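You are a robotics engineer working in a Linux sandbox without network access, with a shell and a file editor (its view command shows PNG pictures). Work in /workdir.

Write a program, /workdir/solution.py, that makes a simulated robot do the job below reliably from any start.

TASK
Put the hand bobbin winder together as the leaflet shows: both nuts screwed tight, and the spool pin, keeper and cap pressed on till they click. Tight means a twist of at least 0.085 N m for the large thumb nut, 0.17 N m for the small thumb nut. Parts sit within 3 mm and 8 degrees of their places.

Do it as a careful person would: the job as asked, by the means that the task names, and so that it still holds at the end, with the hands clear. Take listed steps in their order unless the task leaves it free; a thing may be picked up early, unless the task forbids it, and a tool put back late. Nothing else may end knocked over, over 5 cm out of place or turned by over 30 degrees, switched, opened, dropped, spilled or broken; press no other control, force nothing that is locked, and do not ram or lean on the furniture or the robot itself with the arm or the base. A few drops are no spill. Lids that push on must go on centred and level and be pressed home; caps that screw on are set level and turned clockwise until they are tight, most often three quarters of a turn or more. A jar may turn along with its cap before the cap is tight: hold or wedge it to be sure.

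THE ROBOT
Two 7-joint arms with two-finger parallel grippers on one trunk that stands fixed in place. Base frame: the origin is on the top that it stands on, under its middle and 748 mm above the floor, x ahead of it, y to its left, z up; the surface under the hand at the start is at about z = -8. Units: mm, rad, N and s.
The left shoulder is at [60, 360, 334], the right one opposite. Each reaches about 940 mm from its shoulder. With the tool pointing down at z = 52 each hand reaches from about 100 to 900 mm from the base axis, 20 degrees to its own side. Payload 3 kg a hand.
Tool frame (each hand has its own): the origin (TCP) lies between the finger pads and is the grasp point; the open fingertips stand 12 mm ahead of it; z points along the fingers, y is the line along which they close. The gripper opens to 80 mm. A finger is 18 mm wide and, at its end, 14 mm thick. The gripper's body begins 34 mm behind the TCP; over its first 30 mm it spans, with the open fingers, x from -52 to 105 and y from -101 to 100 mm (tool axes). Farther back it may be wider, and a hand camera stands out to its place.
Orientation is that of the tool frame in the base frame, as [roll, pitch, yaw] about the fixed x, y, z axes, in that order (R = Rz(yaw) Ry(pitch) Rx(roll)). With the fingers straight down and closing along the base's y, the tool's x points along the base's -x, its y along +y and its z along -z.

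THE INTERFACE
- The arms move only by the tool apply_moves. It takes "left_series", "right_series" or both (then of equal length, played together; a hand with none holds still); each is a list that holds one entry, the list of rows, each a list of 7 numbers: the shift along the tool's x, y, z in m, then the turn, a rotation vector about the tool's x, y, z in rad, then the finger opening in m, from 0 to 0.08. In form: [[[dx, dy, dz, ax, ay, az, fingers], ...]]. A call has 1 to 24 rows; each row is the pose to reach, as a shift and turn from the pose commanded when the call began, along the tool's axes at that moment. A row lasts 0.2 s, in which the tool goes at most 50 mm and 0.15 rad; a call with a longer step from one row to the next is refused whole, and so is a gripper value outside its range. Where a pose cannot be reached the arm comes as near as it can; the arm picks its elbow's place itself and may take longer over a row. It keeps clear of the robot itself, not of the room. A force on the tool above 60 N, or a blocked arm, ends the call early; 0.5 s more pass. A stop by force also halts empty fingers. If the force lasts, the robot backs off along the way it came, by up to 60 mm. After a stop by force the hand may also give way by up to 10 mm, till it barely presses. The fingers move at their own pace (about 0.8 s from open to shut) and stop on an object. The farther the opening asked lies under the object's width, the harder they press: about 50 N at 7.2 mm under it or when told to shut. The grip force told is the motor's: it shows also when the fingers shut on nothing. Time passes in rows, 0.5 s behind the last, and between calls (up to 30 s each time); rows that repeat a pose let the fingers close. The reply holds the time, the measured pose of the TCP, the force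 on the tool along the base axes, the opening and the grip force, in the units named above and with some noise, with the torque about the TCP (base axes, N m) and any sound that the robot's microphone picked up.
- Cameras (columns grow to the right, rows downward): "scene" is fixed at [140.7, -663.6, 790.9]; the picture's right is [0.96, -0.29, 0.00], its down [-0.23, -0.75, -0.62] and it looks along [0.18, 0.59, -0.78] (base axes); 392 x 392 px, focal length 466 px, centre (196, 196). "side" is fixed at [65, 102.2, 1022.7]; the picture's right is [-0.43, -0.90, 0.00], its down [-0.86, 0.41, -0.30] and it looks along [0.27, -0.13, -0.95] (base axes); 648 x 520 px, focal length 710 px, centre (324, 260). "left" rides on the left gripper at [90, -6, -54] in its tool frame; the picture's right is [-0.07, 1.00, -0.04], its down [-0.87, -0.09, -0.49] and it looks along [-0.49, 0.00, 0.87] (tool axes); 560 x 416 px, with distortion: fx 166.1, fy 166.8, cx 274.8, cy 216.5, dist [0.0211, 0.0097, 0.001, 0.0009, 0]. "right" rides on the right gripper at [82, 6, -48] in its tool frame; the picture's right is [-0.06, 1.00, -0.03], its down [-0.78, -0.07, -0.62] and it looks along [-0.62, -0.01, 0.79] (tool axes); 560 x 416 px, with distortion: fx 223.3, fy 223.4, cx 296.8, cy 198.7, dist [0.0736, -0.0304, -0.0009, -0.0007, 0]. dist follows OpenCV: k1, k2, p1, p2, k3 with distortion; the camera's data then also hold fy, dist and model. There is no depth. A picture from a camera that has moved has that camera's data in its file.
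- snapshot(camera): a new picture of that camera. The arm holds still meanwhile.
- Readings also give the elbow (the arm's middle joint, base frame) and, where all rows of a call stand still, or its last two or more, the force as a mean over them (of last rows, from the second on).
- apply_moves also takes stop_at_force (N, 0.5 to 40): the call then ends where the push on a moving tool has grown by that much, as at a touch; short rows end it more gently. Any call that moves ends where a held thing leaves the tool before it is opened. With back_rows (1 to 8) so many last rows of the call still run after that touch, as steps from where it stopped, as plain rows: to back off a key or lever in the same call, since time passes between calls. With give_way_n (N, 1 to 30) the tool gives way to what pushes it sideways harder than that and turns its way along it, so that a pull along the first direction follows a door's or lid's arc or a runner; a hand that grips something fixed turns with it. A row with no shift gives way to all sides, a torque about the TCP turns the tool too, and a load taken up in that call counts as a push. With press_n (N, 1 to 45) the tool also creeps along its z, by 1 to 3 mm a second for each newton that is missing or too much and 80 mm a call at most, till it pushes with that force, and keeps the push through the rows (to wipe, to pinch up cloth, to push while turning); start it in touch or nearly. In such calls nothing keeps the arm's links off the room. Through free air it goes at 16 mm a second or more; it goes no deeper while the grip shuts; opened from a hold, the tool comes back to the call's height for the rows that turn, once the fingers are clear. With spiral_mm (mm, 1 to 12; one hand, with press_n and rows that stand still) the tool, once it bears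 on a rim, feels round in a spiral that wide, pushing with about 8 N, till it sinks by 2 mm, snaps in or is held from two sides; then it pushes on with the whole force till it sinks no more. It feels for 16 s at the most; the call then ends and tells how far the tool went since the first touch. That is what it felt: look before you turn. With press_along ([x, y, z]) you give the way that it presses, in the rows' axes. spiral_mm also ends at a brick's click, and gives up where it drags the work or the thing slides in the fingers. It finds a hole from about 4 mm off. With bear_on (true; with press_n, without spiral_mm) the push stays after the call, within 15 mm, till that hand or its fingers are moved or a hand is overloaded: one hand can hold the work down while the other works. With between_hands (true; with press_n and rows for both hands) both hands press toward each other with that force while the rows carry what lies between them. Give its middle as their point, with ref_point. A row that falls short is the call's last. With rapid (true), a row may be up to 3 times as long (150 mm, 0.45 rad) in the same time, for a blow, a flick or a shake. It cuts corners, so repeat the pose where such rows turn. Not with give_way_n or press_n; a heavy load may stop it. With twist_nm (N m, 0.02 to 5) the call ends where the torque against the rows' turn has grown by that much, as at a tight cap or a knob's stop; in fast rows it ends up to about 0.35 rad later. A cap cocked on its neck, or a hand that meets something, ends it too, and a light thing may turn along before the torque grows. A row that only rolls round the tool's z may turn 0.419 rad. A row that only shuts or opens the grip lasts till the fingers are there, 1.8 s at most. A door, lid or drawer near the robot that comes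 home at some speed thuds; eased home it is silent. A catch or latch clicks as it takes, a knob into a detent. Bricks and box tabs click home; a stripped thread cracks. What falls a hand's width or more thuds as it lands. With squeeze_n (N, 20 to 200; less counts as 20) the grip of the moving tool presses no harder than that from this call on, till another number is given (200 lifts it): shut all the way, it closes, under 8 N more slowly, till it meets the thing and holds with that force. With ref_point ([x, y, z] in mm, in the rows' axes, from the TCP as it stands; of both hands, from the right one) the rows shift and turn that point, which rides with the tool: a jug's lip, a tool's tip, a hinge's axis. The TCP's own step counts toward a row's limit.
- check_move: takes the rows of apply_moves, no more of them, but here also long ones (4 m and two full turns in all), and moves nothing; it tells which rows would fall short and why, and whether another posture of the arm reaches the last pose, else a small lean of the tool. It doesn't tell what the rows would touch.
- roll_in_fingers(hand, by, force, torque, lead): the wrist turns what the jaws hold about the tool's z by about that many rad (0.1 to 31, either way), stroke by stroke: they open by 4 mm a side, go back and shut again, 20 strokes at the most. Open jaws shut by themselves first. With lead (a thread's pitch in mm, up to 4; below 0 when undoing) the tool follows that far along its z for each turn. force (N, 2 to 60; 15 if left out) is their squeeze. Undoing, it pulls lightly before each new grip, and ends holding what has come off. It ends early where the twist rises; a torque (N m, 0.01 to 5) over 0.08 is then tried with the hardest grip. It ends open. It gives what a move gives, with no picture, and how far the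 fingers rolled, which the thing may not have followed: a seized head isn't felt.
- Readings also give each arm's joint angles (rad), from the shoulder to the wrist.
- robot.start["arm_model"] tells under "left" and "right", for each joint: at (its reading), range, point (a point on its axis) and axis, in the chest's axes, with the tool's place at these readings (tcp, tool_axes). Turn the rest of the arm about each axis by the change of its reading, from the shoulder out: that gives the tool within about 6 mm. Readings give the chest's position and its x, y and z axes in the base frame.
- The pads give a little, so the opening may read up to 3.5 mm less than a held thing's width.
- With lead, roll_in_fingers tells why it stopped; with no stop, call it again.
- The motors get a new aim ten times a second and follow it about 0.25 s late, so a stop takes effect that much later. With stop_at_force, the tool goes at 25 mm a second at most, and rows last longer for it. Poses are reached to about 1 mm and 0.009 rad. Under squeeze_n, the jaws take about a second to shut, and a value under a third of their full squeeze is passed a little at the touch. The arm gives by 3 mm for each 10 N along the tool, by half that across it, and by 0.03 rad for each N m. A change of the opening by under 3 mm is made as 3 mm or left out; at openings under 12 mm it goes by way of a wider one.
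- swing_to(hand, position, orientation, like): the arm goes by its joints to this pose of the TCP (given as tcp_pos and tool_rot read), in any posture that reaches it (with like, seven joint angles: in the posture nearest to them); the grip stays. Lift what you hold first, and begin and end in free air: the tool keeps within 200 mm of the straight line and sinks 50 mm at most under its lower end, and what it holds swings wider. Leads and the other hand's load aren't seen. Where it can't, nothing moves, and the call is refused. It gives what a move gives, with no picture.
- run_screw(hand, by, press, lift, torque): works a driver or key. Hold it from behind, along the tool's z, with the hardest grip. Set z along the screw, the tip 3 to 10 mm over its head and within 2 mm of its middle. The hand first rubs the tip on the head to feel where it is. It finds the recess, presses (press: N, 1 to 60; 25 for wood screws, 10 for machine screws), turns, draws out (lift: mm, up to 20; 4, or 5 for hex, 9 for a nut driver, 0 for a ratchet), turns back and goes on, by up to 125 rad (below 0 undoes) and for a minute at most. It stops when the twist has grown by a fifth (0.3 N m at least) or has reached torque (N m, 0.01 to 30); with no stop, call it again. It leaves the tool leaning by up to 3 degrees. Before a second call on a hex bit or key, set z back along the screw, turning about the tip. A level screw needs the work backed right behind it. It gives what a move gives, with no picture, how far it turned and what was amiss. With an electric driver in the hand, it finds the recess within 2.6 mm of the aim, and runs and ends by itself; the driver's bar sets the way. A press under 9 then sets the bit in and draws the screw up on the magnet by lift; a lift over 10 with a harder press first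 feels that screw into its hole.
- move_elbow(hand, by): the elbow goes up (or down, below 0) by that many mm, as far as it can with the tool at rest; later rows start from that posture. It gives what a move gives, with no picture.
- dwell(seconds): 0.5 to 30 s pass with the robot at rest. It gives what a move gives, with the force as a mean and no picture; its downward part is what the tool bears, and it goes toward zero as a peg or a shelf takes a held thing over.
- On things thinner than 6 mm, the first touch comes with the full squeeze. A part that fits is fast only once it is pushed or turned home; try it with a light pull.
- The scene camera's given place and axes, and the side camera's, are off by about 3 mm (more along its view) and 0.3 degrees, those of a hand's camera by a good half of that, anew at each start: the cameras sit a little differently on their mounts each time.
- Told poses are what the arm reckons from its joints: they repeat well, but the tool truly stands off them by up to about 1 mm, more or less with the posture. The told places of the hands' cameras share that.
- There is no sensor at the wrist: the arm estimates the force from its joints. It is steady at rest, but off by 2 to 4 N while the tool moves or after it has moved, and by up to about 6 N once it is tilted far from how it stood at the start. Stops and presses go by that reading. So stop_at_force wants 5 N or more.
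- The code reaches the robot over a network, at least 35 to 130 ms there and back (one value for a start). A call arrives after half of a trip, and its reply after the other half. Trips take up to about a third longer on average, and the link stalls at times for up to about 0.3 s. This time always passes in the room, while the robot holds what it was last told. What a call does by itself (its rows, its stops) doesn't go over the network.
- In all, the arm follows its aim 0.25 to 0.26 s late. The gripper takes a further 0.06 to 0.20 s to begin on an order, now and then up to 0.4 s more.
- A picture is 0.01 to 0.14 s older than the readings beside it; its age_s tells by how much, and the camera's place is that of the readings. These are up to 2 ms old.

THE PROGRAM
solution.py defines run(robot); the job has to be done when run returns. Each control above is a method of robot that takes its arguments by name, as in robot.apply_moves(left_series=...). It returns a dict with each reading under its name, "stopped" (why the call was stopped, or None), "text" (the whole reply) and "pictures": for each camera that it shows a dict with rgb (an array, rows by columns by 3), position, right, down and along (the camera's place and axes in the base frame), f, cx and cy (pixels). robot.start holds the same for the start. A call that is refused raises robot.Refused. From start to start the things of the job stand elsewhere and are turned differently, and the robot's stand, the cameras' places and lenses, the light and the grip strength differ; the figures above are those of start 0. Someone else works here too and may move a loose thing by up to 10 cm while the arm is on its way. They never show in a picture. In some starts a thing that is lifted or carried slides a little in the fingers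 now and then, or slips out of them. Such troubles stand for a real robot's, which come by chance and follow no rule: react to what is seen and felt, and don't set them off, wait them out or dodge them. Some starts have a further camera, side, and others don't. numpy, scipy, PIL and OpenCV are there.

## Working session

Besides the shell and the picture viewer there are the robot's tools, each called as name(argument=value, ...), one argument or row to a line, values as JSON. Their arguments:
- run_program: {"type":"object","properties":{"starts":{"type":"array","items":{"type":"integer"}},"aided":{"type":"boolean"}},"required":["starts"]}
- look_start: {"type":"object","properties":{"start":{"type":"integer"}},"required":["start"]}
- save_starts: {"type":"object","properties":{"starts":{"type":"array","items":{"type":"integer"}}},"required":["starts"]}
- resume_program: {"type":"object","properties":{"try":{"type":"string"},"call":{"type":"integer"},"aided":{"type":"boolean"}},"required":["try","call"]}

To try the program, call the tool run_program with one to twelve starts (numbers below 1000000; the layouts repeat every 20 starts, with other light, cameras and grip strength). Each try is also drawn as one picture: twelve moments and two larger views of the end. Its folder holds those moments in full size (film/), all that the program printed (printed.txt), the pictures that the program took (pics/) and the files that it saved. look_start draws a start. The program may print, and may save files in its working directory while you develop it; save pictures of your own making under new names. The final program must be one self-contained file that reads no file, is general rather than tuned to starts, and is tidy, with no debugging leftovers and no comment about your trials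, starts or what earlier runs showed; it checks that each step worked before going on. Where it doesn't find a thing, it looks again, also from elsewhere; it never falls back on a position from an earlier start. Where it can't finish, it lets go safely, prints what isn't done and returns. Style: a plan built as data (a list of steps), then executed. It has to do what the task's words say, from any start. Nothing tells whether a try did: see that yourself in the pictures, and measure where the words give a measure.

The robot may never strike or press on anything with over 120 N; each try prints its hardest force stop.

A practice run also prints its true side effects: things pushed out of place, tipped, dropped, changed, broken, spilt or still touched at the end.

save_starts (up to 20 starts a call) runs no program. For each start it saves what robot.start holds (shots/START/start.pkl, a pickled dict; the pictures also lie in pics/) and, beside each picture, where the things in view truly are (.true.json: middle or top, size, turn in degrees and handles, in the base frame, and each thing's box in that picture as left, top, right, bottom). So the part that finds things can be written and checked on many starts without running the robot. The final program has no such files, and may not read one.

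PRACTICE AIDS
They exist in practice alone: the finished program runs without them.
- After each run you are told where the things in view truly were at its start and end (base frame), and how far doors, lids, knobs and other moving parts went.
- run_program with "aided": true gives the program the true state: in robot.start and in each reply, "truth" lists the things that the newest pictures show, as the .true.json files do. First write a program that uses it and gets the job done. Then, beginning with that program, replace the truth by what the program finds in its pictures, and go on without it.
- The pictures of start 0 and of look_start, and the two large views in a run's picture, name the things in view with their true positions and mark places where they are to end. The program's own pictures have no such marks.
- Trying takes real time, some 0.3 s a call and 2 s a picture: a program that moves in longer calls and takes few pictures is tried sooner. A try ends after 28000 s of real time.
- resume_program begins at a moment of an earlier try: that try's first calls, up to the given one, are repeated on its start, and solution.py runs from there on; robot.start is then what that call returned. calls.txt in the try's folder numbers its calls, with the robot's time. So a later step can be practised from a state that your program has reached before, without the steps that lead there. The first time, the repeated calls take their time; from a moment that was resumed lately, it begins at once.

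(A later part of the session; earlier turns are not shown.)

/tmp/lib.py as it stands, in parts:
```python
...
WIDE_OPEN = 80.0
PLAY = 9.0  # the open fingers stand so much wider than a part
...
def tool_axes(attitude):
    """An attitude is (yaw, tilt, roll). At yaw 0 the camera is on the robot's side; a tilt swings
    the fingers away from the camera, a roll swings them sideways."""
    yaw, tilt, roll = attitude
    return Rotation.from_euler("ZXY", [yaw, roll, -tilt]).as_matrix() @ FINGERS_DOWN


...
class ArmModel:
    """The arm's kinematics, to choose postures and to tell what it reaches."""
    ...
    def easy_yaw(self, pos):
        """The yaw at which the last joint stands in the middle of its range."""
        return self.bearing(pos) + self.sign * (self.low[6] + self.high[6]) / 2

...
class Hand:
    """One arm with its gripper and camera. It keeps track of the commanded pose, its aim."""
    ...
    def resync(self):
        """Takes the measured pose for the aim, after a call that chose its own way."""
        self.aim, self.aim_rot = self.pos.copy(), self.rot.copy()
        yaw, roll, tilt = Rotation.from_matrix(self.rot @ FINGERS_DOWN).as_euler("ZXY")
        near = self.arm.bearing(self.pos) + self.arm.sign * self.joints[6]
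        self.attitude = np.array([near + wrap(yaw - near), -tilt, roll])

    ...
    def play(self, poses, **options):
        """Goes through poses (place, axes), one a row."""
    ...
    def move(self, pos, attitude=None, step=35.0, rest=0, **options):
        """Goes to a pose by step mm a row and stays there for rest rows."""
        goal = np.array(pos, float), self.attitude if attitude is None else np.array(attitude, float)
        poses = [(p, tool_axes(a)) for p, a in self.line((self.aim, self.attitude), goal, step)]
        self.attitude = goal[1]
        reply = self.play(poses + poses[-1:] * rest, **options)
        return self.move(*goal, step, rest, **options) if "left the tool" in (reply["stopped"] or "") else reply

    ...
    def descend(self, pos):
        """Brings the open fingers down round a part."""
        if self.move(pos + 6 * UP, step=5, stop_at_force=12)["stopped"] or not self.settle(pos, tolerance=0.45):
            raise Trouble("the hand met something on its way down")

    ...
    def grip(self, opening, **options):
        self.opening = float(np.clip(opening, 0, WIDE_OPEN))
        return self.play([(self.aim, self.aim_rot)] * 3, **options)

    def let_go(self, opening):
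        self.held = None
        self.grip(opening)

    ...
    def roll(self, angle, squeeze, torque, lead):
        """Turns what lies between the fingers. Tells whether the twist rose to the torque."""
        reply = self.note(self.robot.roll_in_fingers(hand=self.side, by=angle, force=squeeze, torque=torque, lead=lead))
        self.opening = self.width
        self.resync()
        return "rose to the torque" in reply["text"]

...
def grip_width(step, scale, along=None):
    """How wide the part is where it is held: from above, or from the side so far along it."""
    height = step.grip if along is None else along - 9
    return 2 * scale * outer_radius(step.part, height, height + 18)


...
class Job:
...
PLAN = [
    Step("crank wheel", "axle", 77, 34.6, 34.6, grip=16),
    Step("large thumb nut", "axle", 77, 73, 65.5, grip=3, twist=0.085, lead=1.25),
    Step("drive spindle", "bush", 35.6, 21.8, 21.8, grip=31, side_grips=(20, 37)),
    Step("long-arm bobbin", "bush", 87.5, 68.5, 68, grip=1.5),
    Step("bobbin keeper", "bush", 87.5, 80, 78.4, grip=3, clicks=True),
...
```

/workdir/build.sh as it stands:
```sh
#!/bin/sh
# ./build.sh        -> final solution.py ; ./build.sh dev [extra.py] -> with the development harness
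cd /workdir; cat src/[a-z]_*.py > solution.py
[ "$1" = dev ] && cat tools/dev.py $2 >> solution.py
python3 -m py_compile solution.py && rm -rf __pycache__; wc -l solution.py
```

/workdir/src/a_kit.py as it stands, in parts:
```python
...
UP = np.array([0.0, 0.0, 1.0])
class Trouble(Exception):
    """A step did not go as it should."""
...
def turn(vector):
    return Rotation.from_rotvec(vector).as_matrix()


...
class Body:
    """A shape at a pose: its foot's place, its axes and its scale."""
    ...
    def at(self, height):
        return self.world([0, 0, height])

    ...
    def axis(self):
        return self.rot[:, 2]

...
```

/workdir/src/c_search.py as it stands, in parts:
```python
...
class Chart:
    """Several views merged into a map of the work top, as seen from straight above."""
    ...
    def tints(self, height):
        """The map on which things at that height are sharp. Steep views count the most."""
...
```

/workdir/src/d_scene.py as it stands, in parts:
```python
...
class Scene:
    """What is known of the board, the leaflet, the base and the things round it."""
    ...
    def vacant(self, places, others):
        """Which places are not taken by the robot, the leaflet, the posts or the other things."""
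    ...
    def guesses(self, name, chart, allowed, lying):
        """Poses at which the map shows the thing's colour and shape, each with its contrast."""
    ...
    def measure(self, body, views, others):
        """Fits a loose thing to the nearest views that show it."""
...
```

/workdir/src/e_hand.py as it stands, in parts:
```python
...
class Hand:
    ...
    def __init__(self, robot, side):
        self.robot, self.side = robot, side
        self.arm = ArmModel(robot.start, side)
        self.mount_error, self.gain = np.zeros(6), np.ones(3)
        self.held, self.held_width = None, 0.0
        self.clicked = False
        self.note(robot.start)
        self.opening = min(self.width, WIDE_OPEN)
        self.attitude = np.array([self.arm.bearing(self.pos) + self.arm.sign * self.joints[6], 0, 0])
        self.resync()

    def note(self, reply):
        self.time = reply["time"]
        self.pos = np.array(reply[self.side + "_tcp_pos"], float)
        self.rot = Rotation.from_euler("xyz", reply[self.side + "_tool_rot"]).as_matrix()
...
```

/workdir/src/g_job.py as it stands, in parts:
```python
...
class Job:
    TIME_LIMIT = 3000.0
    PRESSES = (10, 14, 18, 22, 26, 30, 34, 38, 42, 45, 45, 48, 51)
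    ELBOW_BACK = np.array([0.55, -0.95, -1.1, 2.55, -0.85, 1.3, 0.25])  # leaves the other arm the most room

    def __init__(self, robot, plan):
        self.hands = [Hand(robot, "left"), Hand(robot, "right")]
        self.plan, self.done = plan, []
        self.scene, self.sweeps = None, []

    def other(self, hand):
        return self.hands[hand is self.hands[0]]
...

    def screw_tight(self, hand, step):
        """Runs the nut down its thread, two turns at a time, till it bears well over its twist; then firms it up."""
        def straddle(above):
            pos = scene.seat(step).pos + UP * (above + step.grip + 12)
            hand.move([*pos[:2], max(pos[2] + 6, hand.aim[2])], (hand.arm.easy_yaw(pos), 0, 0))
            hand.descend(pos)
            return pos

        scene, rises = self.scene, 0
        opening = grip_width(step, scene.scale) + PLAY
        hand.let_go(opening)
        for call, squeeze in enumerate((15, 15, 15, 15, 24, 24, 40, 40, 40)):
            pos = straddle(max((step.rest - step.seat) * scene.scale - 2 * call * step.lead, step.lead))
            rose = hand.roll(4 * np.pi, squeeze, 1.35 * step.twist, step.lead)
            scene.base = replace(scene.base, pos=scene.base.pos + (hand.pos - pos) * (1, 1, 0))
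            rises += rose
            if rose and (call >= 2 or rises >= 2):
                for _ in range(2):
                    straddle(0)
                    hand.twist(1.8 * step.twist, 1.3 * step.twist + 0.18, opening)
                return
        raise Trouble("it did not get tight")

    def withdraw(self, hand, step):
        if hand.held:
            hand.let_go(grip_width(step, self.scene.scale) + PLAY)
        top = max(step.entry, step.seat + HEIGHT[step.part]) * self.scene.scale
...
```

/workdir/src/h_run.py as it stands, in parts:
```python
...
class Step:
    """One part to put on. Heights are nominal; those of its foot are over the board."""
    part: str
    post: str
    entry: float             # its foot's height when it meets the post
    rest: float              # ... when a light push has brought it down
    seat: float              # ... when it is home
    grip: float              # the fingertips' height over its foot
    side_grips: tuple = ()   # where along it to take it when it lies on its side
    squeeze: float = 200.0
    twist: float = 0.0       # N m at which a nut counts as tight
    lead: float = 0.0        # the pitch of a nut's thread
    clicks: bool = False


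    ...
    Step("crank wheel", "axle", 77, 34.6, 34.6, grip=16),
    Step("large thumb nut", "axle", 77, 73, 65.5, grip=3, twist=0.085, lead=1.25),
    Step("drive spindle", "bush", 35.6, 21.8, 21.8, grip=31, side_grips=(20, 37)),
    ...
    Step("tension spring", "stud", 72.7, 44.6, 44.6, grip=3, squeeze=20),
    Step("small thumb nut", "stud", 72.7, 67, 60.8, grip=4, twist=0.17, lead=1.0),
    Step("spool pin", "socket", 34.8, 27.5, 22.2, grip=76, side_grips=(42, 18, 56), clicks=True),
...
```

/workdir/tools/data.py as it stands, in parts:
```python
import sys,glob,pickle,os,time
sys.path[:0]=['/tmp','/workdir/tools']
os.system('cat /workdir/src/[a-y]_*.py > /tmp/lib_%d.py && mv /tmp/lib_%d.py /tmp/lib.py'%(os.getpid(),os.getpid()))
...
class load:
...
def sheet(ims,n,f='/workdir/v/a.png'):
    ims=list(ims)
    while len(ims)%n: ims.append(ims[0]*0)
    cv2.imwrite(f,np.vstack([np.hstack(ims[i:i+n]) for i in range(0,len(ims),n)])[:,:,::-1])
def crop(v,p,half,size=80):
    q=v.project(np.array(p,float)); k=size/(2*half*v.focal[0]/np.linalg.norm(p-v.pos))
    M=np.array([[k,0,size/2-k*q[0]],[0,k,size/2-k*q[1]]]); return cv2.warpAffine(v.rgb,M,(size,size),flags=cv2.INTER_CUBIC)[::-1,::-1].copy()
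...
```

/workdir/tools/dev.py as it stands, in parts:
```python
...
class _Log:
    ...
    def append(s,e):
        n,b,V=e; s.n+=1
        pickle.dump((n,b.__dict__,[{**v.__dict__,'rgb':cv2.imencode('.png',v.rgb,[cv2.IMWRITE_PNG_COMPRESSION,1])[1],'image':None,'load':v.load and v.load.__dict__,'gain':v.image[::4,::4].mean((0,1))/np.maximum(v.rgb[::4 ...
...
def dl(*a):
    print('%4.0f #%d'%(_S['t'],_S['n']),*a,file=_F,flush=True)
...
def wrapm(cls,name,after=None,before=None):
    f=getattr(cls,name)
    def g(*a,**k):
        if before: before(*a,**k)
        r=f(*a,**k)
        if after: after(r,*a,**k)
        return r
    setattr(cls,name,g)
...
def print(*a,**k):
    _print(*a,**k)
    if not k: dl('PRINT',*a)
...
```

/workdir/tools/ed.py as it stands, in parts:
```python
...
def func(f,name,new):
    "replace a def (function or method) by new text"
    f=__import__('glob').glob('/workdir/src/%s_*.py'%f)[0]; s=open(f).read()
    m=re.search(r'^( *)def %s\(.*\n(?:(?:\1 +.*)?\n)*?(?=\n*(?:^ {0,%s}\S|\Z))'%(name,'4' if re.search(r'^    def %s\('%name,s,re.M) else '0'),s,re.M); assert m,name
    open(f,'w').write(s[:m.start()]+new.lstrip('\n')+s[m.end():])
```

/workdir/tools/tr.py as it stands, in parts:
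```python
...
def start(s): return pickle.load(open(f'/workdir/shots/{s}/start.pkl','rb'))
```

resume_program(
  try="024_start57",
  call=427,
  aided=true,
)

```text
start 57: the program ran to its end; ended at 959 s after 9 calls; force stops 0; side effects: the hand isn't clear of handwinder keeper; picture: runs/025_start57/film.png
truly, at the start (base frame, mm): crank wheel middle [391.0, -175.0, 18.0], turned 102.0 degrees; drive spindle middle [497.0, 75.0, 32.0], turned 160.0 degrees; long-arm bobbin middle [475.0, 340.0, 5.0], turned -87.0 degrees; tension disc middle [373.0, 293.0, 14.0], turned -80.0 degrees; tension disc middle [379.0, 360.0, 14.0], turned -84.0 degrees; tension spring middle [464.0, 437.0, 8.0], turned -65.0 degrees; large spool middle [452.0, 119.0, 30.0], turned -67.0 degrees; large thumb nut middle [400.0, -338.0, 7.0], turned 144.0 degrees; bobbin keeper middle [238.0, -236.0, 7.0], turned -75.0 degrees; small thumb nut middle [237.0, -293.0, 7.0], turned -49.0 degrees; spool pin middle [344.0, 448.0, 8.0], turned 127.0 degrees; spool cap middle [310.0, -205.0, 8.0], turned 91.0 degrees; bobbin winder leaflet middle [622.0, 3.0, 123.0], turned -95.0 degrees
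truly, at the end (base frame, mm): crank wheel middle [315.0, 4.0, 51.0], turned 41.0 degrees; drive spindle middle [291.0, 64.0, 53.0], turned 108.0 degrees; long-arm bobbin middle [291.0, 65.0, 69.0], turned -111.0 degrees; tension disc middle [287.0, 129.0, 36.0], turned -100.0 degrees; tension disc middle [287.0, 130.0, 41.0], turned -126.0 degrees; tension spring middle [287.0, 131.0, 51.0], turned -119.0 degrees; large spool middle [452.0, 119.0, 30.0], turned -67.0 degrees; large thumb nut middle [315.0, 4.0, 70.0], turned 157.0 degrees; bobbin keeper middle [291.0, 64.0, 82.0], turned -41.0 degrees; small thumb nut middle [287.0, 130.0, 65.0], turned -28.0 degrees; spool pin middle [344.0, 448.0, 8.0], turned 128.0 degrees; spool cap middle [310.0, -206.0, 8.0], turned 91.0 degrees; winder base middle [314.0, 52.0, 37.0], turned -94.0 degrees; project board middle [353.0, 46.0, 4.0], turned -95.0 degrees; bobbin winder leaflet middle [622.0, 3.0, 123.0], turned -95.0 degrees; laundry tub middle [474.0, -873.0, 25.0], turned -91.0 degrees
confirmed 0 real 203 cpu 2 mem 94
```

```bash
cd /workdir && sed 's/  */ /g; s/array//g' runs/025_start57/dev.txt | cut -c1-300; ./py <<'E'
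import pickle
st=pickle.load(open('shots/17/start.pkl','rb'))
print(np.array(st['arm_model']['left']['range']).T)
a=ArmModel(st,'left'); print(a.points[6],a.axes[6],a.tcp)
E
```

```text
 0 #0 start [291.9 125.5 75.5] [-1.57 0. 0. ] [ 0.36 0.04 0.4 2.93 -0.09 0.17 -0.72] 37.2
 0 #1 before [291.9 125.5 75.5] [ 0.36 0.04 0.4 2.93 -0.09 0.17 -0.72] [('large thumb nut', ([318., -1., 70.]), 156.0), ('small thumb nut', ([292., 126., 67.]), 8.0), ('winder base', ([318., 47., 37.]), -95.0)]
 888 #2 roll_in_fingers left [291.3, 126.5, 76.3] F [1.6, -0.2, -1.2] M -0.15 w 36.2 fingers rolled: 2.007 | strokes: 2
 888 #3 roll 2.0 [291.3 126.5 76.3] [ 0.17 0.04 0.58 2.93 -0.13 0.18 -2.69] [('large thumb nut', ([318., -1., 70.]), 156.0), ('small thumb nut', ([292., 126., 67.]), -107.0), ('winder base', ([318., 47., 37.]), -95.0)]
 904 #4 roll_in_fingers left [288.7, 124.0, 75.1] F [1.0, 0.7, -0.5] M -0.13 w 37.2 fingers rolled: 2.601 | strokes: 2
 904 #5 roll 2.6 [288.7 124. 75.1] [ 0.11 0.05 0.64 2.93 -0.18 0.18 -3.11] [('large thumb nut', ([314., 3., 70.]), 158.0), ('small thumb nut', ([284., 129., 66.]), 113.0), ('winder base', ([313., 51., 37.]), -93.0)]
 931 #6 roll_in_fingers left [287.1, 129.9, 74.4] F [0.8, -1.3, -1.9] M -0.06 w 36.2 fingers rolled: 3.997 | strokes: 3
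 931 #7 roll 4.0 [287.1 129.9 74.4] [ 0.37 0.04 0.4 2.95 -0.09 0.15 -0.82] [('large thumb nut', ([315., 3., 70.]), 157.0), ('small thumb nut', ([287., 130., 66.]), -73.0), ('winder base', ([315., 51., 37.]), -94.0)]
 959 #8 roll_in_fingers left [287.1, 130.1, 74.4] F [0.6, 0.1, -1.4] M -0.13 w 36.2 fingers rolled: 5.288 | strokes: 4 | stopped: the twist at the wrist rose to the torque asked for
 959 #9 roll 12.566 [287.1 130.1 74.4] [ 0.18 0.04 0.57 2.95 -0.11 0.16 -2.6 ] [('large thumb nut', ([315., 4., 70.]), 157.0), ('small thumb nut', ([287., 130., 65.]), -28.0), ('winder base', ([314., 52., 37.]), -94.0)]
 959 #9 PRINT confirmed 0 real 203 cpu 2 mem 94
[[-2.86 -1.73 -2.86  0.1  -2.86 -0.58 -3.65]
 [ 2.86  1.73  2.86  3.04  2.86  3.12  2.08]]
[549.9 196.8 440.4] [-0.  0.  1.] [550.  196.5 340.4]
```

View /workdir/runs/025_start57/film.png

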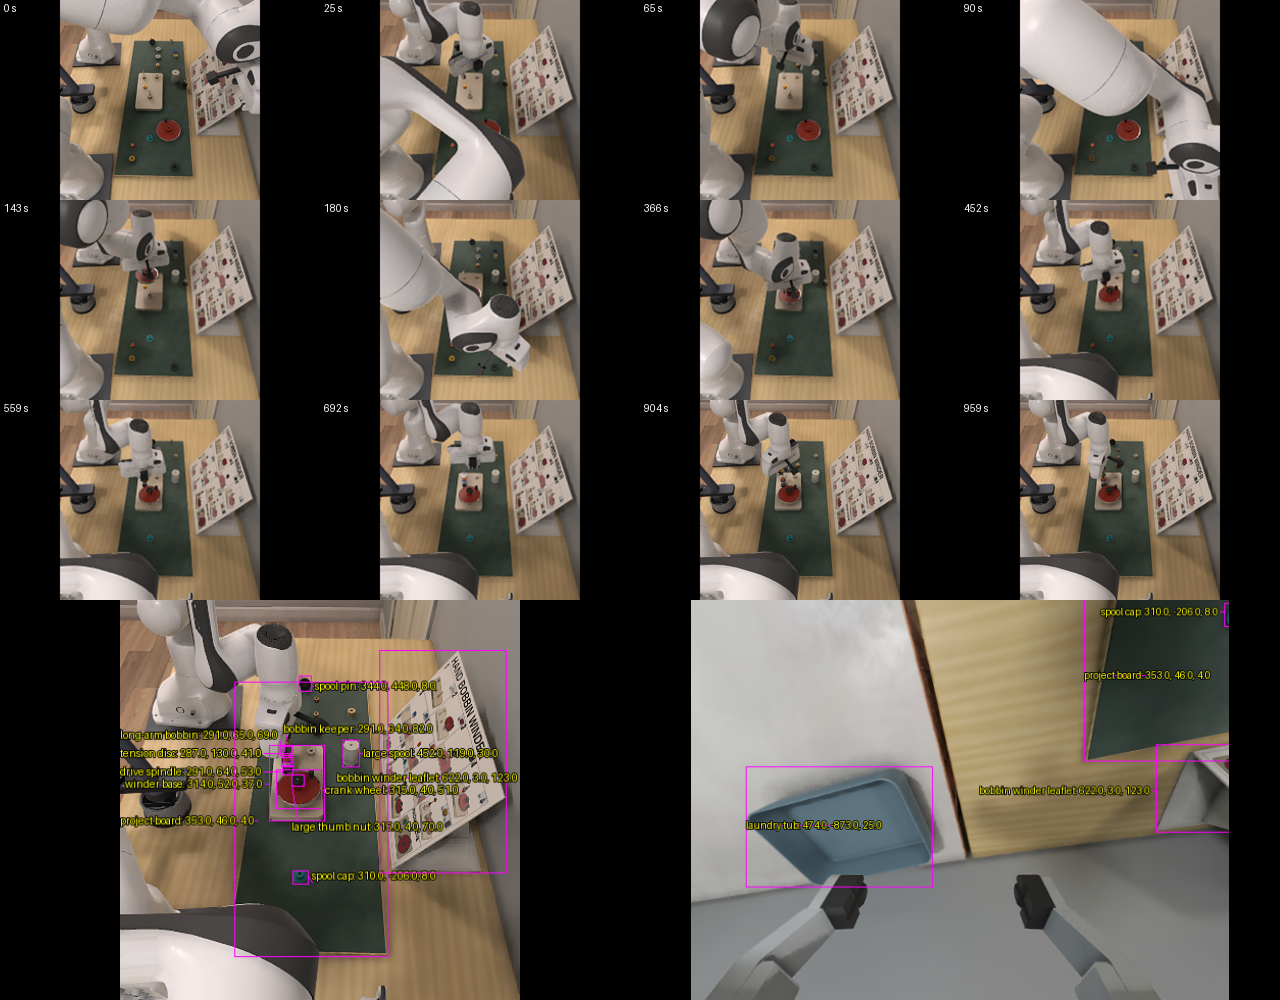

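```bash
cd /workdir && cat > tools/x_roll.py <<'E'

def _run(robot):
    h=Hand(robot,'left'); dl('start',h.pos,h.attitude,h.joints,h.width)
    def tru(tag):
        r=robot.snapshot(camera='scene')
        dl(tag,h.pos,h.joints[[2,6]],[(t['name'][:5],np.array(t['centre']).round(1),t.get('turn',t.get('yaw'))) for t in r.get('truth',[]) if t['name'] in('small thumb nut','winder base')])
    for sg in (1,-1):
        r=robot._r.check_move(left_series=[[[0,0,0,0,0,sg*0.125*k,0.037] for k in range(1,25)]]); dl('check',sg,r['text'][:600],[k for k in r if k not in robot.start])
    p=h.aim.copy(); a0=h.attitude.copy()
    h.move(p+30*UP)
    for d in (-2.7,-2.3,-1.9,-1.4,-0.7,0,0.7,1.4,1.9,2.3,2.6):
        h.move(p+30*UP,a0+(d,0,0),rest=1); dl('yaw',d,h.pos-p-30*UP,h.rot[:2,2],h.joints)
    h.move(p+30*UP,a0); h.descend(p)
    def go(d0,d1,dz,**o):
        n=int(np.ceil(abs(d1-d0)/0.4)); z=h.aim.copy()
        return h.play([(z+UP*dz*t,tool_axes(a0+(d0+(d1-d0)*t,0,0))) for t in np.linspace(0,1,n+1)[1:]],**o)
    d=0
    for k in range(8):
        try:
            go(d,1.5,0); h.grip(0,squeeze_n=20); 
            try: r=go(1.5,-1.5,-0.45,twist_nm=0.12)
            except robot.Refused as e: dl('refused',e); r=go(1.5,-1.5,0,twist_nm=0.12)
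            h.grip(33); h.resync(); d=h.attitude[0]-a0[0]; tru('stroke %.2f'%d)
        except robot.Refused as e: dl('refused',e)
E
./build.sh dev tools/x_roll.py
```

```text
1616 solution.py
```

resume_program(
  try="024_start57",
  call=427,
  aided=true,
)

```text
start 57: the program ran to its end; ended at 970 s after 58 calls; force stops 0; side effects: the hand isn't clear of handwinder disc2; picture: runs/026_start57/film.png
truly, at the start (base frame, mm): crank wheel middle [391.0, -175.0, 18.0], turned 102.0 degrees; drive spindle middle [497.0, 75.0, 32.0], turned 160.0 degrees; long-arm bobbin middle [475.0, 340.0, 5.0], turned -87.0 degrees; tension disc middle [373.0, 293.0, 14.0], turned -80.0 degrees; tension disc middle [379.0, 360.0, 14.0], turned -84.0 degrees; tension spring middle [464.0, 437.0, 8.0], turned -65.0 degrees; large spool middle [452.0, 119.0, 30.0], turned -67.0 degrees; large thumb nut middle [400.0, -338.0, 7.0], turned 144.0 degrees; bobbin keeper middle [238.0, -236.0, 7.0], turned -75.0 degrees; small thumb nut middle [237.0, -293.0, 7.0], turned -49.0 degrees; spool pin middle [344.0, 448.0, 8.0], turned 127.0 degrees; spool cap middle [310.0, -205.0, 8.0], turned 91.0 degrees; bobbin winder leaflet middle [622.0, 3.0, 123.0], turned -95.0 degrees
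truly, at the end (base frame, mm): crank wheel middle [318.0, 0.0, 51.0], turned 40.0 degrees; drive spindle middle [295.0, 61.0, 53.0], turned 107.0 degrees; long-arm bobbin middle [295.0, 61.0, 69.0], turned -112.0 degrees; tension disc middle [292.0, 126.0, 36.0], turned -101.0 degrees; tension disc middle [292.0, 126.0, 41.0], turned -127.0 degrees; tension spring middle [292.0, 127.0, 51.0], turned -120.0 degrees; large spool middle [452.0, 119.0, 30.0], turned -67.0 degrees; large thumb nut middle [318.0, 0.0, 70.0], turned 156.0 degrees; bobbin keeper middle [295.0, 61.0, 82.0], turned -42.0 degrees; small thumb nut middle [292.0, 127.0, 65.0], turned -13.0 degrees; spool cap middle [310.0, -206.0, 8.0], turned 91.0 degrees; winder base middle [318.0, 48.0, 37.0], turned -95.0 degrees; project board middle [352.0, 45.0, 4.0], turned -95.0 degrees; bobbin winder leaflet middle [622.0, 3.0, 123.0], turned -95.0 degrees; laundry tub middle [474.0, -873.0, 25.0], turned -91.0 degrees
confirmed 0 real 175 cpu 1 mem 95
```

```bash
cd /workdir && sed 's/  */ /g; s/array//g' runs/026_start57/dev.txt | grep -v squeeze_n | cut -c1-420
```

```text
 0 #0 start [291.9 125.5 75.5] [-1.57 0. 0. ] [ 0.36 0.04 0.4 2.93 -0.09 0.17 -0.72] 37.2
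 0 #0 check 1 every row is in reach ['every row is in reach']
 0 #0 check -1 every row is in reach ['every row is in reach']
 887 #3 yaw -2.7 [ 0. 0.2 -0.6] [-0. -0.] [ 0.69 -0.09 0.11 2.94 0.04 0.29 -3.51]
 888 #4 yaw -2.3 [ 0.7 0.2 -0.5] [-0. 0.] [ 0.65 -0.09 0.15 2.94 0.06 0.29 -3.13]
 890 #5 yaw -1.9 [ 0.5 0.2 -0.7] [-0. -0.] [ 0.61 -0.09 0.19 2.94 0.07 0.29 -2.73]
 892 #6 yaw -1.4 [ 0.3 0.3 -0.4] [-0. -0.] [ 0.56 -0.1 0.25 2.94 0.09 0.29 -2.25]
 894 #7 yaw -0.7 [0.4 0.5 0.4] [-0. -0.] [ 0.5 -0.1 0.33 2.94 0.12 0.3 -1.57]
 896 #8 yaw 0 [0.1 0.5 0.2] [-0. -0.] [ 0.42 -0.1 0.41 2.94 0.15 0.29 -0.89]
 898 #9 yaw 0.7 [0. 0.7 0. ] [ 0. -0.] [ 0.35 -0.11 0.5 2.95 0.18 0.29 -0.2 ]
 900 #10 yaw 1.4 [ 0.2 0.3 -0.1] [0.01 0. ] [ 0.26 -0.11 0.59 2.94 0.2 0.29 0.48]
 902 #11 yaw 1.9 [0. 0.4 0.4] [0. 0.] [ 0.14 -0.12 0.73 2.94 0.26 0.3 0.94]
 904 #12 yaw 2.3 [0.3 0. 0.3] [0. 0.] [ 0.08 -0.13 0.79 2.94 0.28 0.31 1.33]
 905 #13 yaw 2.6 [ 0.1 -0.2 0.3] [0. 0.01] [ 0.04 -0.13 0.84 2.93 0.31 0.31 1.61]
 919 #19 apply_moves left {'twist_nm': 0.12} [291.9, 126.2, 75.5] F [-1.0, -0.3, 2.5] M -0.13 w 23.3 stopped in row 5 (left hand): the torque grew by the amount asked; the commanded pose is now the measured one
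 920 #21 stroke -0.09 [291.9 126.2 75.4] [ 0.42 -0.79] [('small', ([292., 126., 67.]), -83.0), ('winde', ([318., 47., 37.]), -95.0)]
 926 #24 apply_moves left {'twist_nm': 0.12} [292.3, 126.1, 74.7] F [0.9, -0.2, -2.3] M 0.0 w 23.3 
 928 #26 stroke -1.50 [292.3 126.1 74.7] [ 0.58 -2.18] [('small', ([292., 126., 66.]), 105.0), ('winde', ([318., 47., 37.]), -95.0)]
 935 #29 apply_moves left {'twist_nm': 0.12} [291.9, 126.0, 74.2] F [1.0, 0.7, -0.4] M -0.18 w 23.0 
 937 #31 stroke -1.49 [291.8 126. 74.2] [ 0.6 -2.15] [('small', ([292., 126., 66.]), -68.0), ('winde', ([318., 47., 37.]), -95.0)]
 944 #34 apply_moves left {'twist_nm': 0.12} [292.4, 126.1, 74.4] F [1.0, -0.4, -2.1] M -0.13 w 23.0 
 945 #36 stroke -1.51 [292.4 126.1 74.3] [ 0.62 -2.19] [('small', ([292., 126., 65.]), 121.0), ('winde', ([318., 47., 37.]), -95.0)]
 951 #39 apply_moves left {'twist_nm': 0.12} [292.2, 126.1, 74.1] F [1.1, -0.9, -1.5] M -0.09 w 23.3 stopped in row 4 (left hand): the torque grew by the amount asked; the commanded pose is now the measured one
 953 #41 stroke 0.55 [292.3 126.1 74.1] [ 0.39 -0.15] [('small', ([292., 126., 65.]), 65.0), ('winde', ([318., 47., 37.]), -95.0)]
 958 #44 apply_moves left {'twist_nm': 0.12} [292.1, 126.5, 73.9] F [0.6, -0.5, -1.0] M -0.04 w 23.3 stopped in row 7 (left hand): the torque grew by the amount asked; the commanded pose is now the measured one
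 959 #46 stroke -0.33 [292.1 126.5 73.9] [ 0.48 -1.02] [('small', ([292., 126., 65.]), -30.0), ('winde', ([318., 47., 37.]), -95.0)]
 963 #49 apply_moves left {'twist_nm': 0.12} [291.3, 126.4, 73.7] F [1.4, 0.4, -0.7] M 0.08 w 23.3 stopped in row 2 (left hand): the torque grew by the amount asked; the commanded pose is now the measured one
 965 #51 stroke 1.33 [291.3 126.4 73.6] [0.31 0.64] [('small', ([292., 126., 65.]), -26.0), ('winde', ([318., 47., 37.]), -95.0)]
 968 #54 apply_moves left {'twist_nm': 0.12} [291.9, 126.5, 73.1] F [-1.8, 0.1, -0.3] M -0.07 w 23.3 stopped in row 3 (left hand): the torque grew by the amount asked; the commanded pose is now the measured one
 970 #56 stroke 1.15 [291.9 126.5 73.1] [0.33 0.45] [('small', ([292., 127., 65.]), -13.0), ('winde', ([318., 48., 37.]), -95.0)]
 970 #56 PRINT confirmed 0 real 175 cpu 1 mem 95
```

```bash
cd /workdir
python3 - <<'E'
import sys
sys.path.insert(0,'/workdir/tools'); from ed import *
func('g','screw_tight','''
    def screw_tight(self, hand, step):
        """Runs the nut down its thread till it bears well over its twist; then firms it up with the hardest grip."""
        scene, rises = self.scene, 0
        opening = grip_width(step, scene.scale) + PLAY
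        pos = scene.seat(step).at(step.turn_grip) + 12 * UP
        yaw = hand.arm.easy_yaw(pos)
        hand.let_go(opening)
        hand.move([*pos[:2], max(pos[2] + 6, hand.aim[2])], (yaw, 0, 0))
        hand.descend(pos)
        for stroke in range(self.STROKES + 8):
            hand.swivel(pos, yaw + self.STROKE / 2)
            squeeze = 40 if rises or stroke > self.STROKES else 15
            rose = hand.roll(self.STROKE, squeeze, 1.35 * step.twist, step.lead)
            if np.linalg.norm(hand.pos - pos) > 4:
                raise Trouble("the hand strayed while turning it")
            rises += rose
            if rose:
                borne = []
                for _ in range(2):
                    hand.swivel(pos, yaw)
                    borne.append(hand.twist(1.8 * step.twist, 1.3 * step.twist + 0.18, opening))
                if any(borne) or rises > 1 or stroke > self.STROKES:
                    return
        raise Trouble("it did not get tight")
''')
sub('g','''    ELBOW_BACK =''','''    STROKE, STROKES = 3.0, 15  # a stroke of the wrist, and the most that a nut's thread takes
    ELBOW_BACK =''')
func('e','twist','''
    def swivel(self, pos, yaw):
        """Turns the open, upright hand about its own axis."""
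        rows = int(abs(yaw - self.attitude[0]) / 0.35) + 2
        yaws, self.attitude = np.linspace(self.attitude[0], yaw, rows), np.array([yaw, 0, 0])
        self.play([(pos, tool_axes((each, 0, 0))) for each in (*yaws, yaw)])

    def twist(self, angle, torque, opening):
        """Turns a nut slowly with the hardest grip and lets go. Tells whether it bore the torque before the pads slid."""
        self.grip(0, squeeze_n=200)
        poses = [(self.aim, self.aim_rot @ turn([0, 0, angle * row / 24])) for row in range(1, 25)]
        borne = "torque grew" in (self.play(poses, twist_nm=torque)["stopped"] or "")
        self.grip(opening)
        self.resync()
        return borne
''')
sub('e','''        self.resync()
        return "rose to the torque" in reply["text"]''','''        self.resync()
        if "nothing" in reply["text"] or "passed its limit" in reply["text"]:
            self.grip(WIDE_OPEN / 2)
            raise Trouble("the fingers lost it while turning")
        return "rose to the torque" in reply["text"]''')
sub('h','''    lead: float = 0.0        # the pitch of a nut's thread
''','''    lead: float = 0.0        # the pitch of a nut's thread
    turn_grip: float = 0.0   # the fingertips' height over a nut's seat while they turn it
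''')
sub('h','twist=0.085, lead=1.25)','twist=0.085, lead=1.25, turn_grip=7.5)')
sub('h','twist=0.17, lead=1.0)','twist=0.17, lead=1.0, turn_grip=4)')
E
cat > tools/x_screw.py <<'E'

def _run(robot):
    job=Job(robot,PLAN)
    h=min(job.hands,key=lambda h:h.pos[2]); dl('start',h.pos,h.attitude,h.joints,h.width)
    step=PLAN[8] if h.width<25 else PLAN[1]
    def tru(*a):
        r=robot.snapshot(camera='scene')
        dl(h.pos,h.joints[[2,6]],[(t['name'][:5],np.array(t['centre']).round(1),t.get('turn',t.get('yaw'))) for t in r.get('truth',[]) if t['name'] in(step.part,'winder base')],*a[:1])
        return r['truth']
    wrapm(Hand,'roll',tru); wrapm(Hand,'twist',tru)
    class S:
        scale=0.957
        def seat(s,step): return Body(step.part,p,np.eye(3),0.957)
    p=h.pos-UP*(12+step.grip*0.957+(step.rest-step.seat)*0.957)
    job.scene=S(); tru()
    job.screw_tight(h,step)
E
./build.sh dev tools/x_screw.py
```

```text
1623 solution.py
```

resume_program(
  try="024_start57",
  call=411,
  aided=true,
)

```text
start 57: the program ran to its end; ended at 997 s after 67 calls; force stops 0; side effects: the hand isn't clear of handwinder spring; picture: runs/027_start57/film.png
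truly, at the start (base frame, mm): crank wheel middle [391.0, -175.0, 18.0], turned 102.0 degrees; drive spindle middle [497.0, 75.0, 32.0], turned 160.0 degrees; long-arm bobbin middle [475.0, 340.0, 5.0], turned -87.0 degrees; tension disc middle [373.0, 293.0, 14.0], turned -80.0 degrees; tension disc middle [379.0, 360.0, 14.0], turned -84.0 degrees; tension spring middle [464.0, 437.0, 8.0], turned -65.0 degrees; large spool middle [452.0, 119.0, 30.0], turned -67.0 degrees; large thumb nut middle [400.0, -338.0, 7.0], turned 144.0 degrees; bobbin keeper middle [238.0, -236.0, 7.0], turned -75.0 degrees; small thumb nut middle [237.0, -293.0, 7.0], turned -49.0 degrees; spool pin middle [344.0, 448.0, 8.0], turned 127.0 degrees; spool cap middle [310.0, -205.0, 8.0], turned 91.0 degrees; bobbin winder leaflet middle [622.0, 3.0, 123.0], turned -95.0 degrees
truly, at the end (base frame, mm): crank wheel middle [318.0, 0.0, 51.0], turned 40.0 degrees; drive spindle middle [295.0, 61.0, 53.0], turned 107.0 degrees; long-arm bobbin middle [295.0, 62.0, 69.0], turned -112.0 degrees; tension disc middle [292.0, 126.0, 36.0], turned -101.0 degrees; tension disc middle [293.0, 127.0, 41.0], turned -128.0 degrees; tension spring middle [293.0, 128.0, 51.0], turned -121.0 degrees; large spool middle [452.0, 119.0, 30.0], turned -67.0 degrees; large thumb nut middle [318.0, 0.0, 70.0], turned 156.0 degrees; bobbin keeper middle [295.0, 61.0, 82.0], turned -42.0 degrees; small thumb nut middle [292.0, 127.0, 65.0], turned -34.0 degrees; spool pin middle [344.0, 448.0, 8.0], turned 128.0 degrees; spool cap middle [310.0, -206.0, 8.0], turned 91.0 degrees; winder base middle [318.0, 48.0, 37.0], turned -95.0 degrees; project board middle [352.0, 46.0, 4.0], turned -95.0 degrees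; bobbin winder leaflet middle [622.0, 3.0, 123.0], turned -95.0 degrees; laundry tub middle [474.0, -873.0, 25.0], turned -91.0 degrees
confirmed 0 real 652 cpu 2 mem 94
```

resume_program(
  try="024_start53",
  call=128,
  aided=true,
)

```text
start 53: the program ran to its end; ended at 391 s after 53 calls; force stops 0; side effects: the hand isn't clear of handwinder wheel; picture: runs/028_start53/film.png
truly, at the start (base frame, mm): crank wheel middle [487.0, -124.0, 22.0], turned 0.0 degrees; drive spindle middle [443.0, 152.0, 36.0], turned -2.0 degrees; long-arm bobbin middle [480.0, 369.0, 10.0], turned -72.0 degrees; tension disc middle [380.0, 318.0, 19.0], turned -84.0 degrees; tension disc middle [377.0, 384.0, 19.0], turned -84.0 degrees; tension spring middle [456.0, 453.0, 12.0], turned 100.0 degrees; large spool middle [500.0, 184.0, 34.0], turned -43.0 degrees; large thumb nut middle [316.0, -298.0, 11.0], turned 24.0 degrees; bobbin keeper middle [414.0, -283.0, 12.0], turned -9.0 degrees; small thumb nut middle [493.0, -314.0, 11.0], turned 162.0 degrees; spool pin middle [425.0, 433.0, 17.0], turned -22.0 degrees; spool cap middle [500.0, -272.0, 13.0], turned -68.0 degrees; bobbin winder leaflet middle [666.0, 76.0, 128.0], turned -88.0 degrees; winder base middle [358.0, 68.0, 42.0], turned -87.0 degrees; project board middle [391.0, 69.0, 9.0], turned -87.0 degrees
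truly, at the end (base frame, mm): crank wheel middle [364.0, 21.0, 56.0], turned 112.0 degrees; drive spindle middle [443.0, 152.0, 36.0], turned -2.0 degrees; long-arm bobbin middle [480.0, 369.0, 10.0], turned -72.0 degrees; tension disc middle [380.0, 318.0, 19.0], turned -84.0 degrees; tension disc middle [377.0, 384.0, 19.0], turned -84.0 degrees; tension spring middle [456.0, 453.0, 12.0], turned 100.0 degrees; large spool middle [500.0, 184.0, 34.0], turned -43.0 degrees; large thumb nut middle [364.0, 21.0, 74.0], turned -88.0 degrees; bobbin keeper middle [414.0, -283.0, 12.0], turned -9.0 degrees; small thumb nut middle [494.0, -314.0, 11.0], turned 162.0 degrees; spool pin middle [424.0, 430.0, 17.0], turned -71.0 degrees; spool cap middle [500.0, -272.0, 13.0], turned -68.0 degrees; winder base middle [358.0, 69.0, 42.0], turned -88.0 degrees; project board middle [391.0, 69.0, 9.0], turned -87.0 degrees; bobbin winder leaflet middle [666.0, 76.0, 128.0], turned -88.0 degrees; laundry tub middle [631.0, -826.0, 28.0], turned -83.0 degrees
confirmed 0 real 393 cpu 1 mem 95
```

```bash
cd /workdir && for r in 027_start57 028_start53; do sed 's/  */ /g; s/array//g; s/roll_in_fingers left \[[^]]*\] F \[[^]]*\]//' runs/$r/dev.txt | grep -v squeeze_n | cut -c1-170; done
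```

```text
 0 #0 start [292.4 126.4 80. ] [-1.57 -0. -0. ] [ 0.64 0.02 0.15 2.93 -0.02 0.19 -0.77] 23.0
 0 #1 [292.4 126.4 80. ] [ 0.15 -0.77] [('small', ([293., 126., 71.]), 4.0), ('winde', ([318., 47., 37.]), -95.0)]
 777 #8  M 0.01 w 36.2 fingers rolled: 3.002 | strokes: 2
 777 #9 [291.8 126.3 73.7] [ 0.34 -2.22] [('small', ([293., 126., 70.]), -167.0), ('winde', ([318., 47., 37.]), -95.0)] False
 788 #11  M -0.03 w 36.0 fingers rolled: 3.002 | strokes: 2
 788 #12 [293.7 126.6 74. ] [ 0.4 -2.23] [('small', ([293., 126., 70.]), 20.0), ('winde', ([318., 47., 37.]), -95.0)] False
 800 #14  M -0.11 w 36.2 fingers rolled: 3.002 | strokes: 2
 800 #15 [292.6 126.5 73.7] [ 0.43 -2.16] [('small', ([293., 126., 69.]), -152.0), ('winde', ([318., 47., 37.]), -95.0)] False
 811 #17  M -0.17 w 36.2 fingers rolled: 3.002 | strokes: 2
 811 #18 [293. 126.5 73.7] [ 0.48 -2.18] [('small', ([293., 126., 69.]), 36.0), ('winde', ([318., 47., 37.]), -95.0)] False
 823 #20  M -0.15 w 37.4 fingers rolled: 3.002 | strokes: 2
 823 #21 [293.1 126.4 73.6] [ 0.51 -2.18] [('small', ([293., 126., 68.]), -135.0), ('winde', ([318., 47., 37.]), -95.0)] False
 834 #23  M -0.09 w 37.4 fingers rolled: 3.002 | strokes: 2
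 834 #24 [292.8 126.3 74.4] [ 0.52 -2.19] [('small', ([293., 126., 68.]), 53.0), ('winde', ([318., 47., 37.]), -95.0)] False
 846 #26  M -0.09 w 36.2 fingers rolled: 3.002 | strokes: 2
 846 #27 [293.2 126.6 73.6] [ 0.54 -2.16] [('small', ([293., 127., 68.]), -119.0), ('winde', ([318., 47., 37.]), -95.0)] False
 857 #29  M -0.08 w 36.0 fingers rolled: 3.002 | strokes: 2
 857 #30 [293.4 126.5 74.1] [ 0.55 -2.16] [('small', ([293., 127., 67.]), 69.0), ('winde', ([318., 47., 37.]), -95.0)] False
 869 #32  M -0.05 w 36.0 fingers rolled: 3.002 | strokes: 2
 869 #33 [292.9 126.5 74.1] [ 0.56 -2.19] [('small', ([293., 127., 67.]), -102.0), ('winde', ([318., 48., 37.]), -95.0)] False
 880 #35  M -0.05 w 36.2 fingers rolled: 3.002 | strokes: 2
 880 #36 [292.6 126.7 73.1] [ 0.59 -2.15] [('small', ([293., 127., 66.]), 85.0), ('winde', ([318., 48., 37.]), -95.0)] False
 892 #38  M -0.17 w 37.4 fingers rolled: 3.002 | strokes: 2
 892 #39 [293.3 126.6 75.2] [ 0.59 -2.17] [('small', ([292., 127., 66.]), -87.0), ('winde', ([318., 48., 37.]), -95.0)] False
 904 #41  M -0.05 w 37.2 fingers rolled: 3.002 | strokes: 2
 904 #42 [292.2 126.6 73.8] [ 0.59 -2.16] [('small', ([292., 127., 65.]), 102.0), ('winde', ([318., 48., 37.]), -95.0)] False
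 916 #44  M -0.12 w 36.2 fingers rolled: 3.002 | strokes: 2
 916 #45 [293. 126.6 74.4] [ 0.58 -2.15] [('small', ([292., 127., 65.]), -30.0), ('winde', ([318., 48., 37.]), -95.0)] False
 928 #47  M -0.15 w 36.2 fingers rolled: 3.002 | strokes: 2
 928 #48 [291.3 126.3 73. ] [ 0.61 -2.13] [('small', ([292., 127., 65.]), -31.0), ('winde', ([318., 48., 37.]), -95.0)] False
 942 #50  M -0.08 w 36.2 fingers rolled: 3.002 | strokes: 2
 942 #51 [291.7 126.3 73.7] [ 0.63 -2.15] [('small', ([292., 127., 65.]), -31.0), ('winde', ([318., 48., 37.]), -95.0)] False
 956 #53  M -0.05 w 36.2 fingers rolled: 3.002 | strokes: 2
 956 #54 [291.8 126.8 74.5] [ 0.62 -2.16] [('small', ([292., 127., 65.]), -32.0), ('winde', ([318., 48., 37.]), -95.0)] False
 971 #56  M -0.19 w 36.0 fingers rolled: 0.035 | strokes: 2 | stopped: the twist at the wrist rose to the torque asked for
 971 #57 [292.1 126.8 74.7] [0.35 0.57] [('small', ([292., 127., 65.]), -29.0), ('winde', ([318., 48., 37.]), -95.0)] True
 982 #60 apply_moves left {'twist_nm': 0.401} [292.3, 126.7, 73.7] F [0.0, -0.1, -1.2] M 0.02 w 22.8 
 984 #62 [292.3 126.7 73.6] [ 0.49 -0.99] [('small', ([292., 127., 65.]), -31.0), ('winde', ([318., 48., 37.]), -95.0)] False
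 995 #65 apply_moves left {'twist_nm': 0.401} [292.4, 126.3, 74.2] F [-0.5, 0.7, -0.3] M -0.08 w 22.8 
 997 #67 [292.4 126.3 74.2] [ 0.5 -0.99] [('small', ([292., 127., 65.]), -34.0), ('winde', ([318., 48., 37.]), -95.0)] False
 997 #67 PRINT confirmed 0 real 652 cpu 2 mem 94
 0 #0 start [363.9 21.1 88.8] [-1.62 0. -0. ] [ 0.91 0.23 -0.07 2.55 0.04 0.37 -0.82] 27.0
 0 #1 [363.9 21.1 88.8] [-0.07 -0.82] [('large', ([364., 20., 81.]), 45.0), ('winde', ([358., 68., 42.]), -87.0)]
 242 #9  M -0.07 w 42.1 fingers rolled: 3.002 | strokes: 2
 242 #10 [363.4 21.2 85.3] [ 0.46 -2.05] [('large', ([364., 21., 80.]), -126.0), ('winde', ([358., 69., 42.]), -88.0)] False
 254 #12  M -0.07 w 41.9 fingers rolled: 3.002 | strokes: 2
 254 #13 [362.9 21.3 85.2] [ 0.62 -1.98] [('large', ([363., 21., 79.]), 62.0), ('winde', ([357., 69., 42.]), -88.0)] False
 266 #15  M -0.05 w 41.9 fingers rolled: 3.002 | strokes: 2
 266 #16 [361.8 21.9 85.4] [ 0.68 -1.92] [('large', ([363., 21., 79.]), -110.0), ('winde', ([357., 69., 42.]), -88.0)] False
 277 #18  M -0.04 w 41.9 fingers rolled: 3.002 | strokes: 2
 277 #19 [361.6 21.8 85.5] [ 0.7 -1.91] [('large', ([363., 21., 78.]), 77.0), ('winde', ([357., 69., 42.]), -88.0)] False
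 289 #21  M -0.12 w 42.1 fingers rolled: 3.002 | strokes: 2
 289 #22 [361.8 21.5 86.2] [ 0.7 -1.91] [('large', ([363., 21., 78.]), -95.0), ('winde', ([357., 69., 42.]), -88.0)] False
 300 #24  M 0.07 w 42.4 fingers rolled: 3.002 | strokes: 2
 300 #25 [361.7 21.5 84.8] [ 0.71 -1.91] [('large', ([363., 21., 77.]), 93.0), ('winde', ([357., 69., 42.]), -88.0)] False
 312 #27  M -0.04 w 41.9 fingers rolled: 3.002 | strokes: 2
 312 #28 [361.5 21.7 85.3] [ 0.72 -1.89] [('large', ([363., 21., 77.]), -79.0), ('winde', ([357., 69., 42.]), -88.0)] False
 324 #30  M -0.04 w 41.6 fingers rolled: 3.002 | strokes: 2
 324 #31 [361.3 21.7 85.5] [ 0.72 -1.89] [('large', ([363., 21., 76.]), 109.0), ('winde', ([357., 69., 42.]), -88.0)] False
 336 #33  M -0.1 w 41.9 fingers rolled: 3.002 | strokes: 2
 336 #34 [360.6 21.8 85.7] [ 0.72 -1.89] [('large', ([363., 22., 75.]), -62.0), ('winde', ([357., 69., 42.]), -88.0)] False
 347 #36  M -0.05 w 41.9 fingers rolled: 3.002 | strokes: 2
 347 #37 [361.3 21.8 85.3] [ 0.73 -1.9 ] [('large', ([363., 21., 75.]), 125.0), ('winde', ([357., 69., 42.]), -88.0)] False
 359 #39  M -0.03 w 42.1 fingers rolled: 3.002 | strokes: 2
 359 #40 [361.6 21.8 85.7] [ 0.73 -1.88] [('large', ([362., 21., 74.]), -47.0), ('winde', ([357., 69., 42.]), -88.0)] False
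 376 #42  M -0.06 w 41.9 fingers rolled: 0.559 | strokes: 2 | stopped: the twist at the wrist rose to the torque asked for
 376 #43 [364.1 21.1 85.7] [0.25 0.58] [('large', ([362., 21., 74.]), -86.0), ('winde', ([357., 69., 42.]), -88.0)] True
 384 #46 apply_moves left {'twist_nm': 0.2905} [363.6, 20.9, 85.6] F [0.3, 0.0, 1.6] M 0.02 w 26.8 stopped in row 17 (left hand): the torque grew by the amount asked; the
 385 #48 [363.6 20.9 85.6] [ 0.47 -0.63] [('large', ([364., 21., 74.]), -88.0), ('winde', ([358., 69., 42.]), -88.0)] True
 389 #51 apply_moves left {'twist_nm': 0.2905} [363.7, 21.0, 85.5] F [-0.8, 0.1, 2.3] M -0.02 w 26.8 stopped in row 4 (left hand): the torque grew by the amount asked; th
 391 #53 [363.6 21. 85.5] [ 0.46 -0.56] [('large', ([364., 21., 74.]), -88.0), ('winde', ([358., 69., 42.]), -88.0)] True
 391 #53 PRINT confirmed 0 real 393 cpu 1 mem 95
```

```bash
cd /workdir && ./py <<'E'
L=load('024_start53'); n,base,V=L[2]
p=np.array([500,-272,12.])
sheet([crop(v,p,45,220) for v in V[6:]]+[crop(v,np.array([480,369,10.]),45,220) for v in V[:6]],6)
sc=Scene(base,V); ch=Chart(V)
T=ch.tints(sc.level+6); i,j=((p[:2]-ch.grid[0,0])/2).astype(int); print(T[i-6:i+7:2,j].round(2),np.median(T[i-5:i+6,j-5:j+6].reshape(-1,3),0), 'board',T[i-15,j+15])
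print([v.image.mean((0,1))/v.rgb.mean((0,1)) for v in V[::6]])
al=sc.vacant(ch.grid,[])&ch.covered; print(al[i,j])
for c,g in sc.guesses('spool cap',ch,al,False):
    b,q=sc.measure(g,V,[]); print(round(c,2),g.pos,b.pos,round(q,2))
E
```

```text
[[-1.41 -0.12  4.37]
 [-1.79 -0.14  4.03]
 [-1.53 -0.14  4.27]
 [-1.24 -0.11  4.46]
 [-1.64 -0.15  3.84]
 [-1.37 -0.12  4.42]
 [-1.14 -0.11  4.52]] [-1.41 -0.12  4.35] board [-0.27 -0.19  4.45]
[array([1.15, 1.13, 1.16]), array([1.39, 1.46, 1.43])]
True
0.11 [ 500.   -272.      4.16] [ 500.08 -270.89    4.97] 0.9
0.04 [240.   454.     4.16] [239.52 455.93   4.32] 0.12
0.03 [506.   466.     4.16] [508.04 468.03   4.21] 0.13
```

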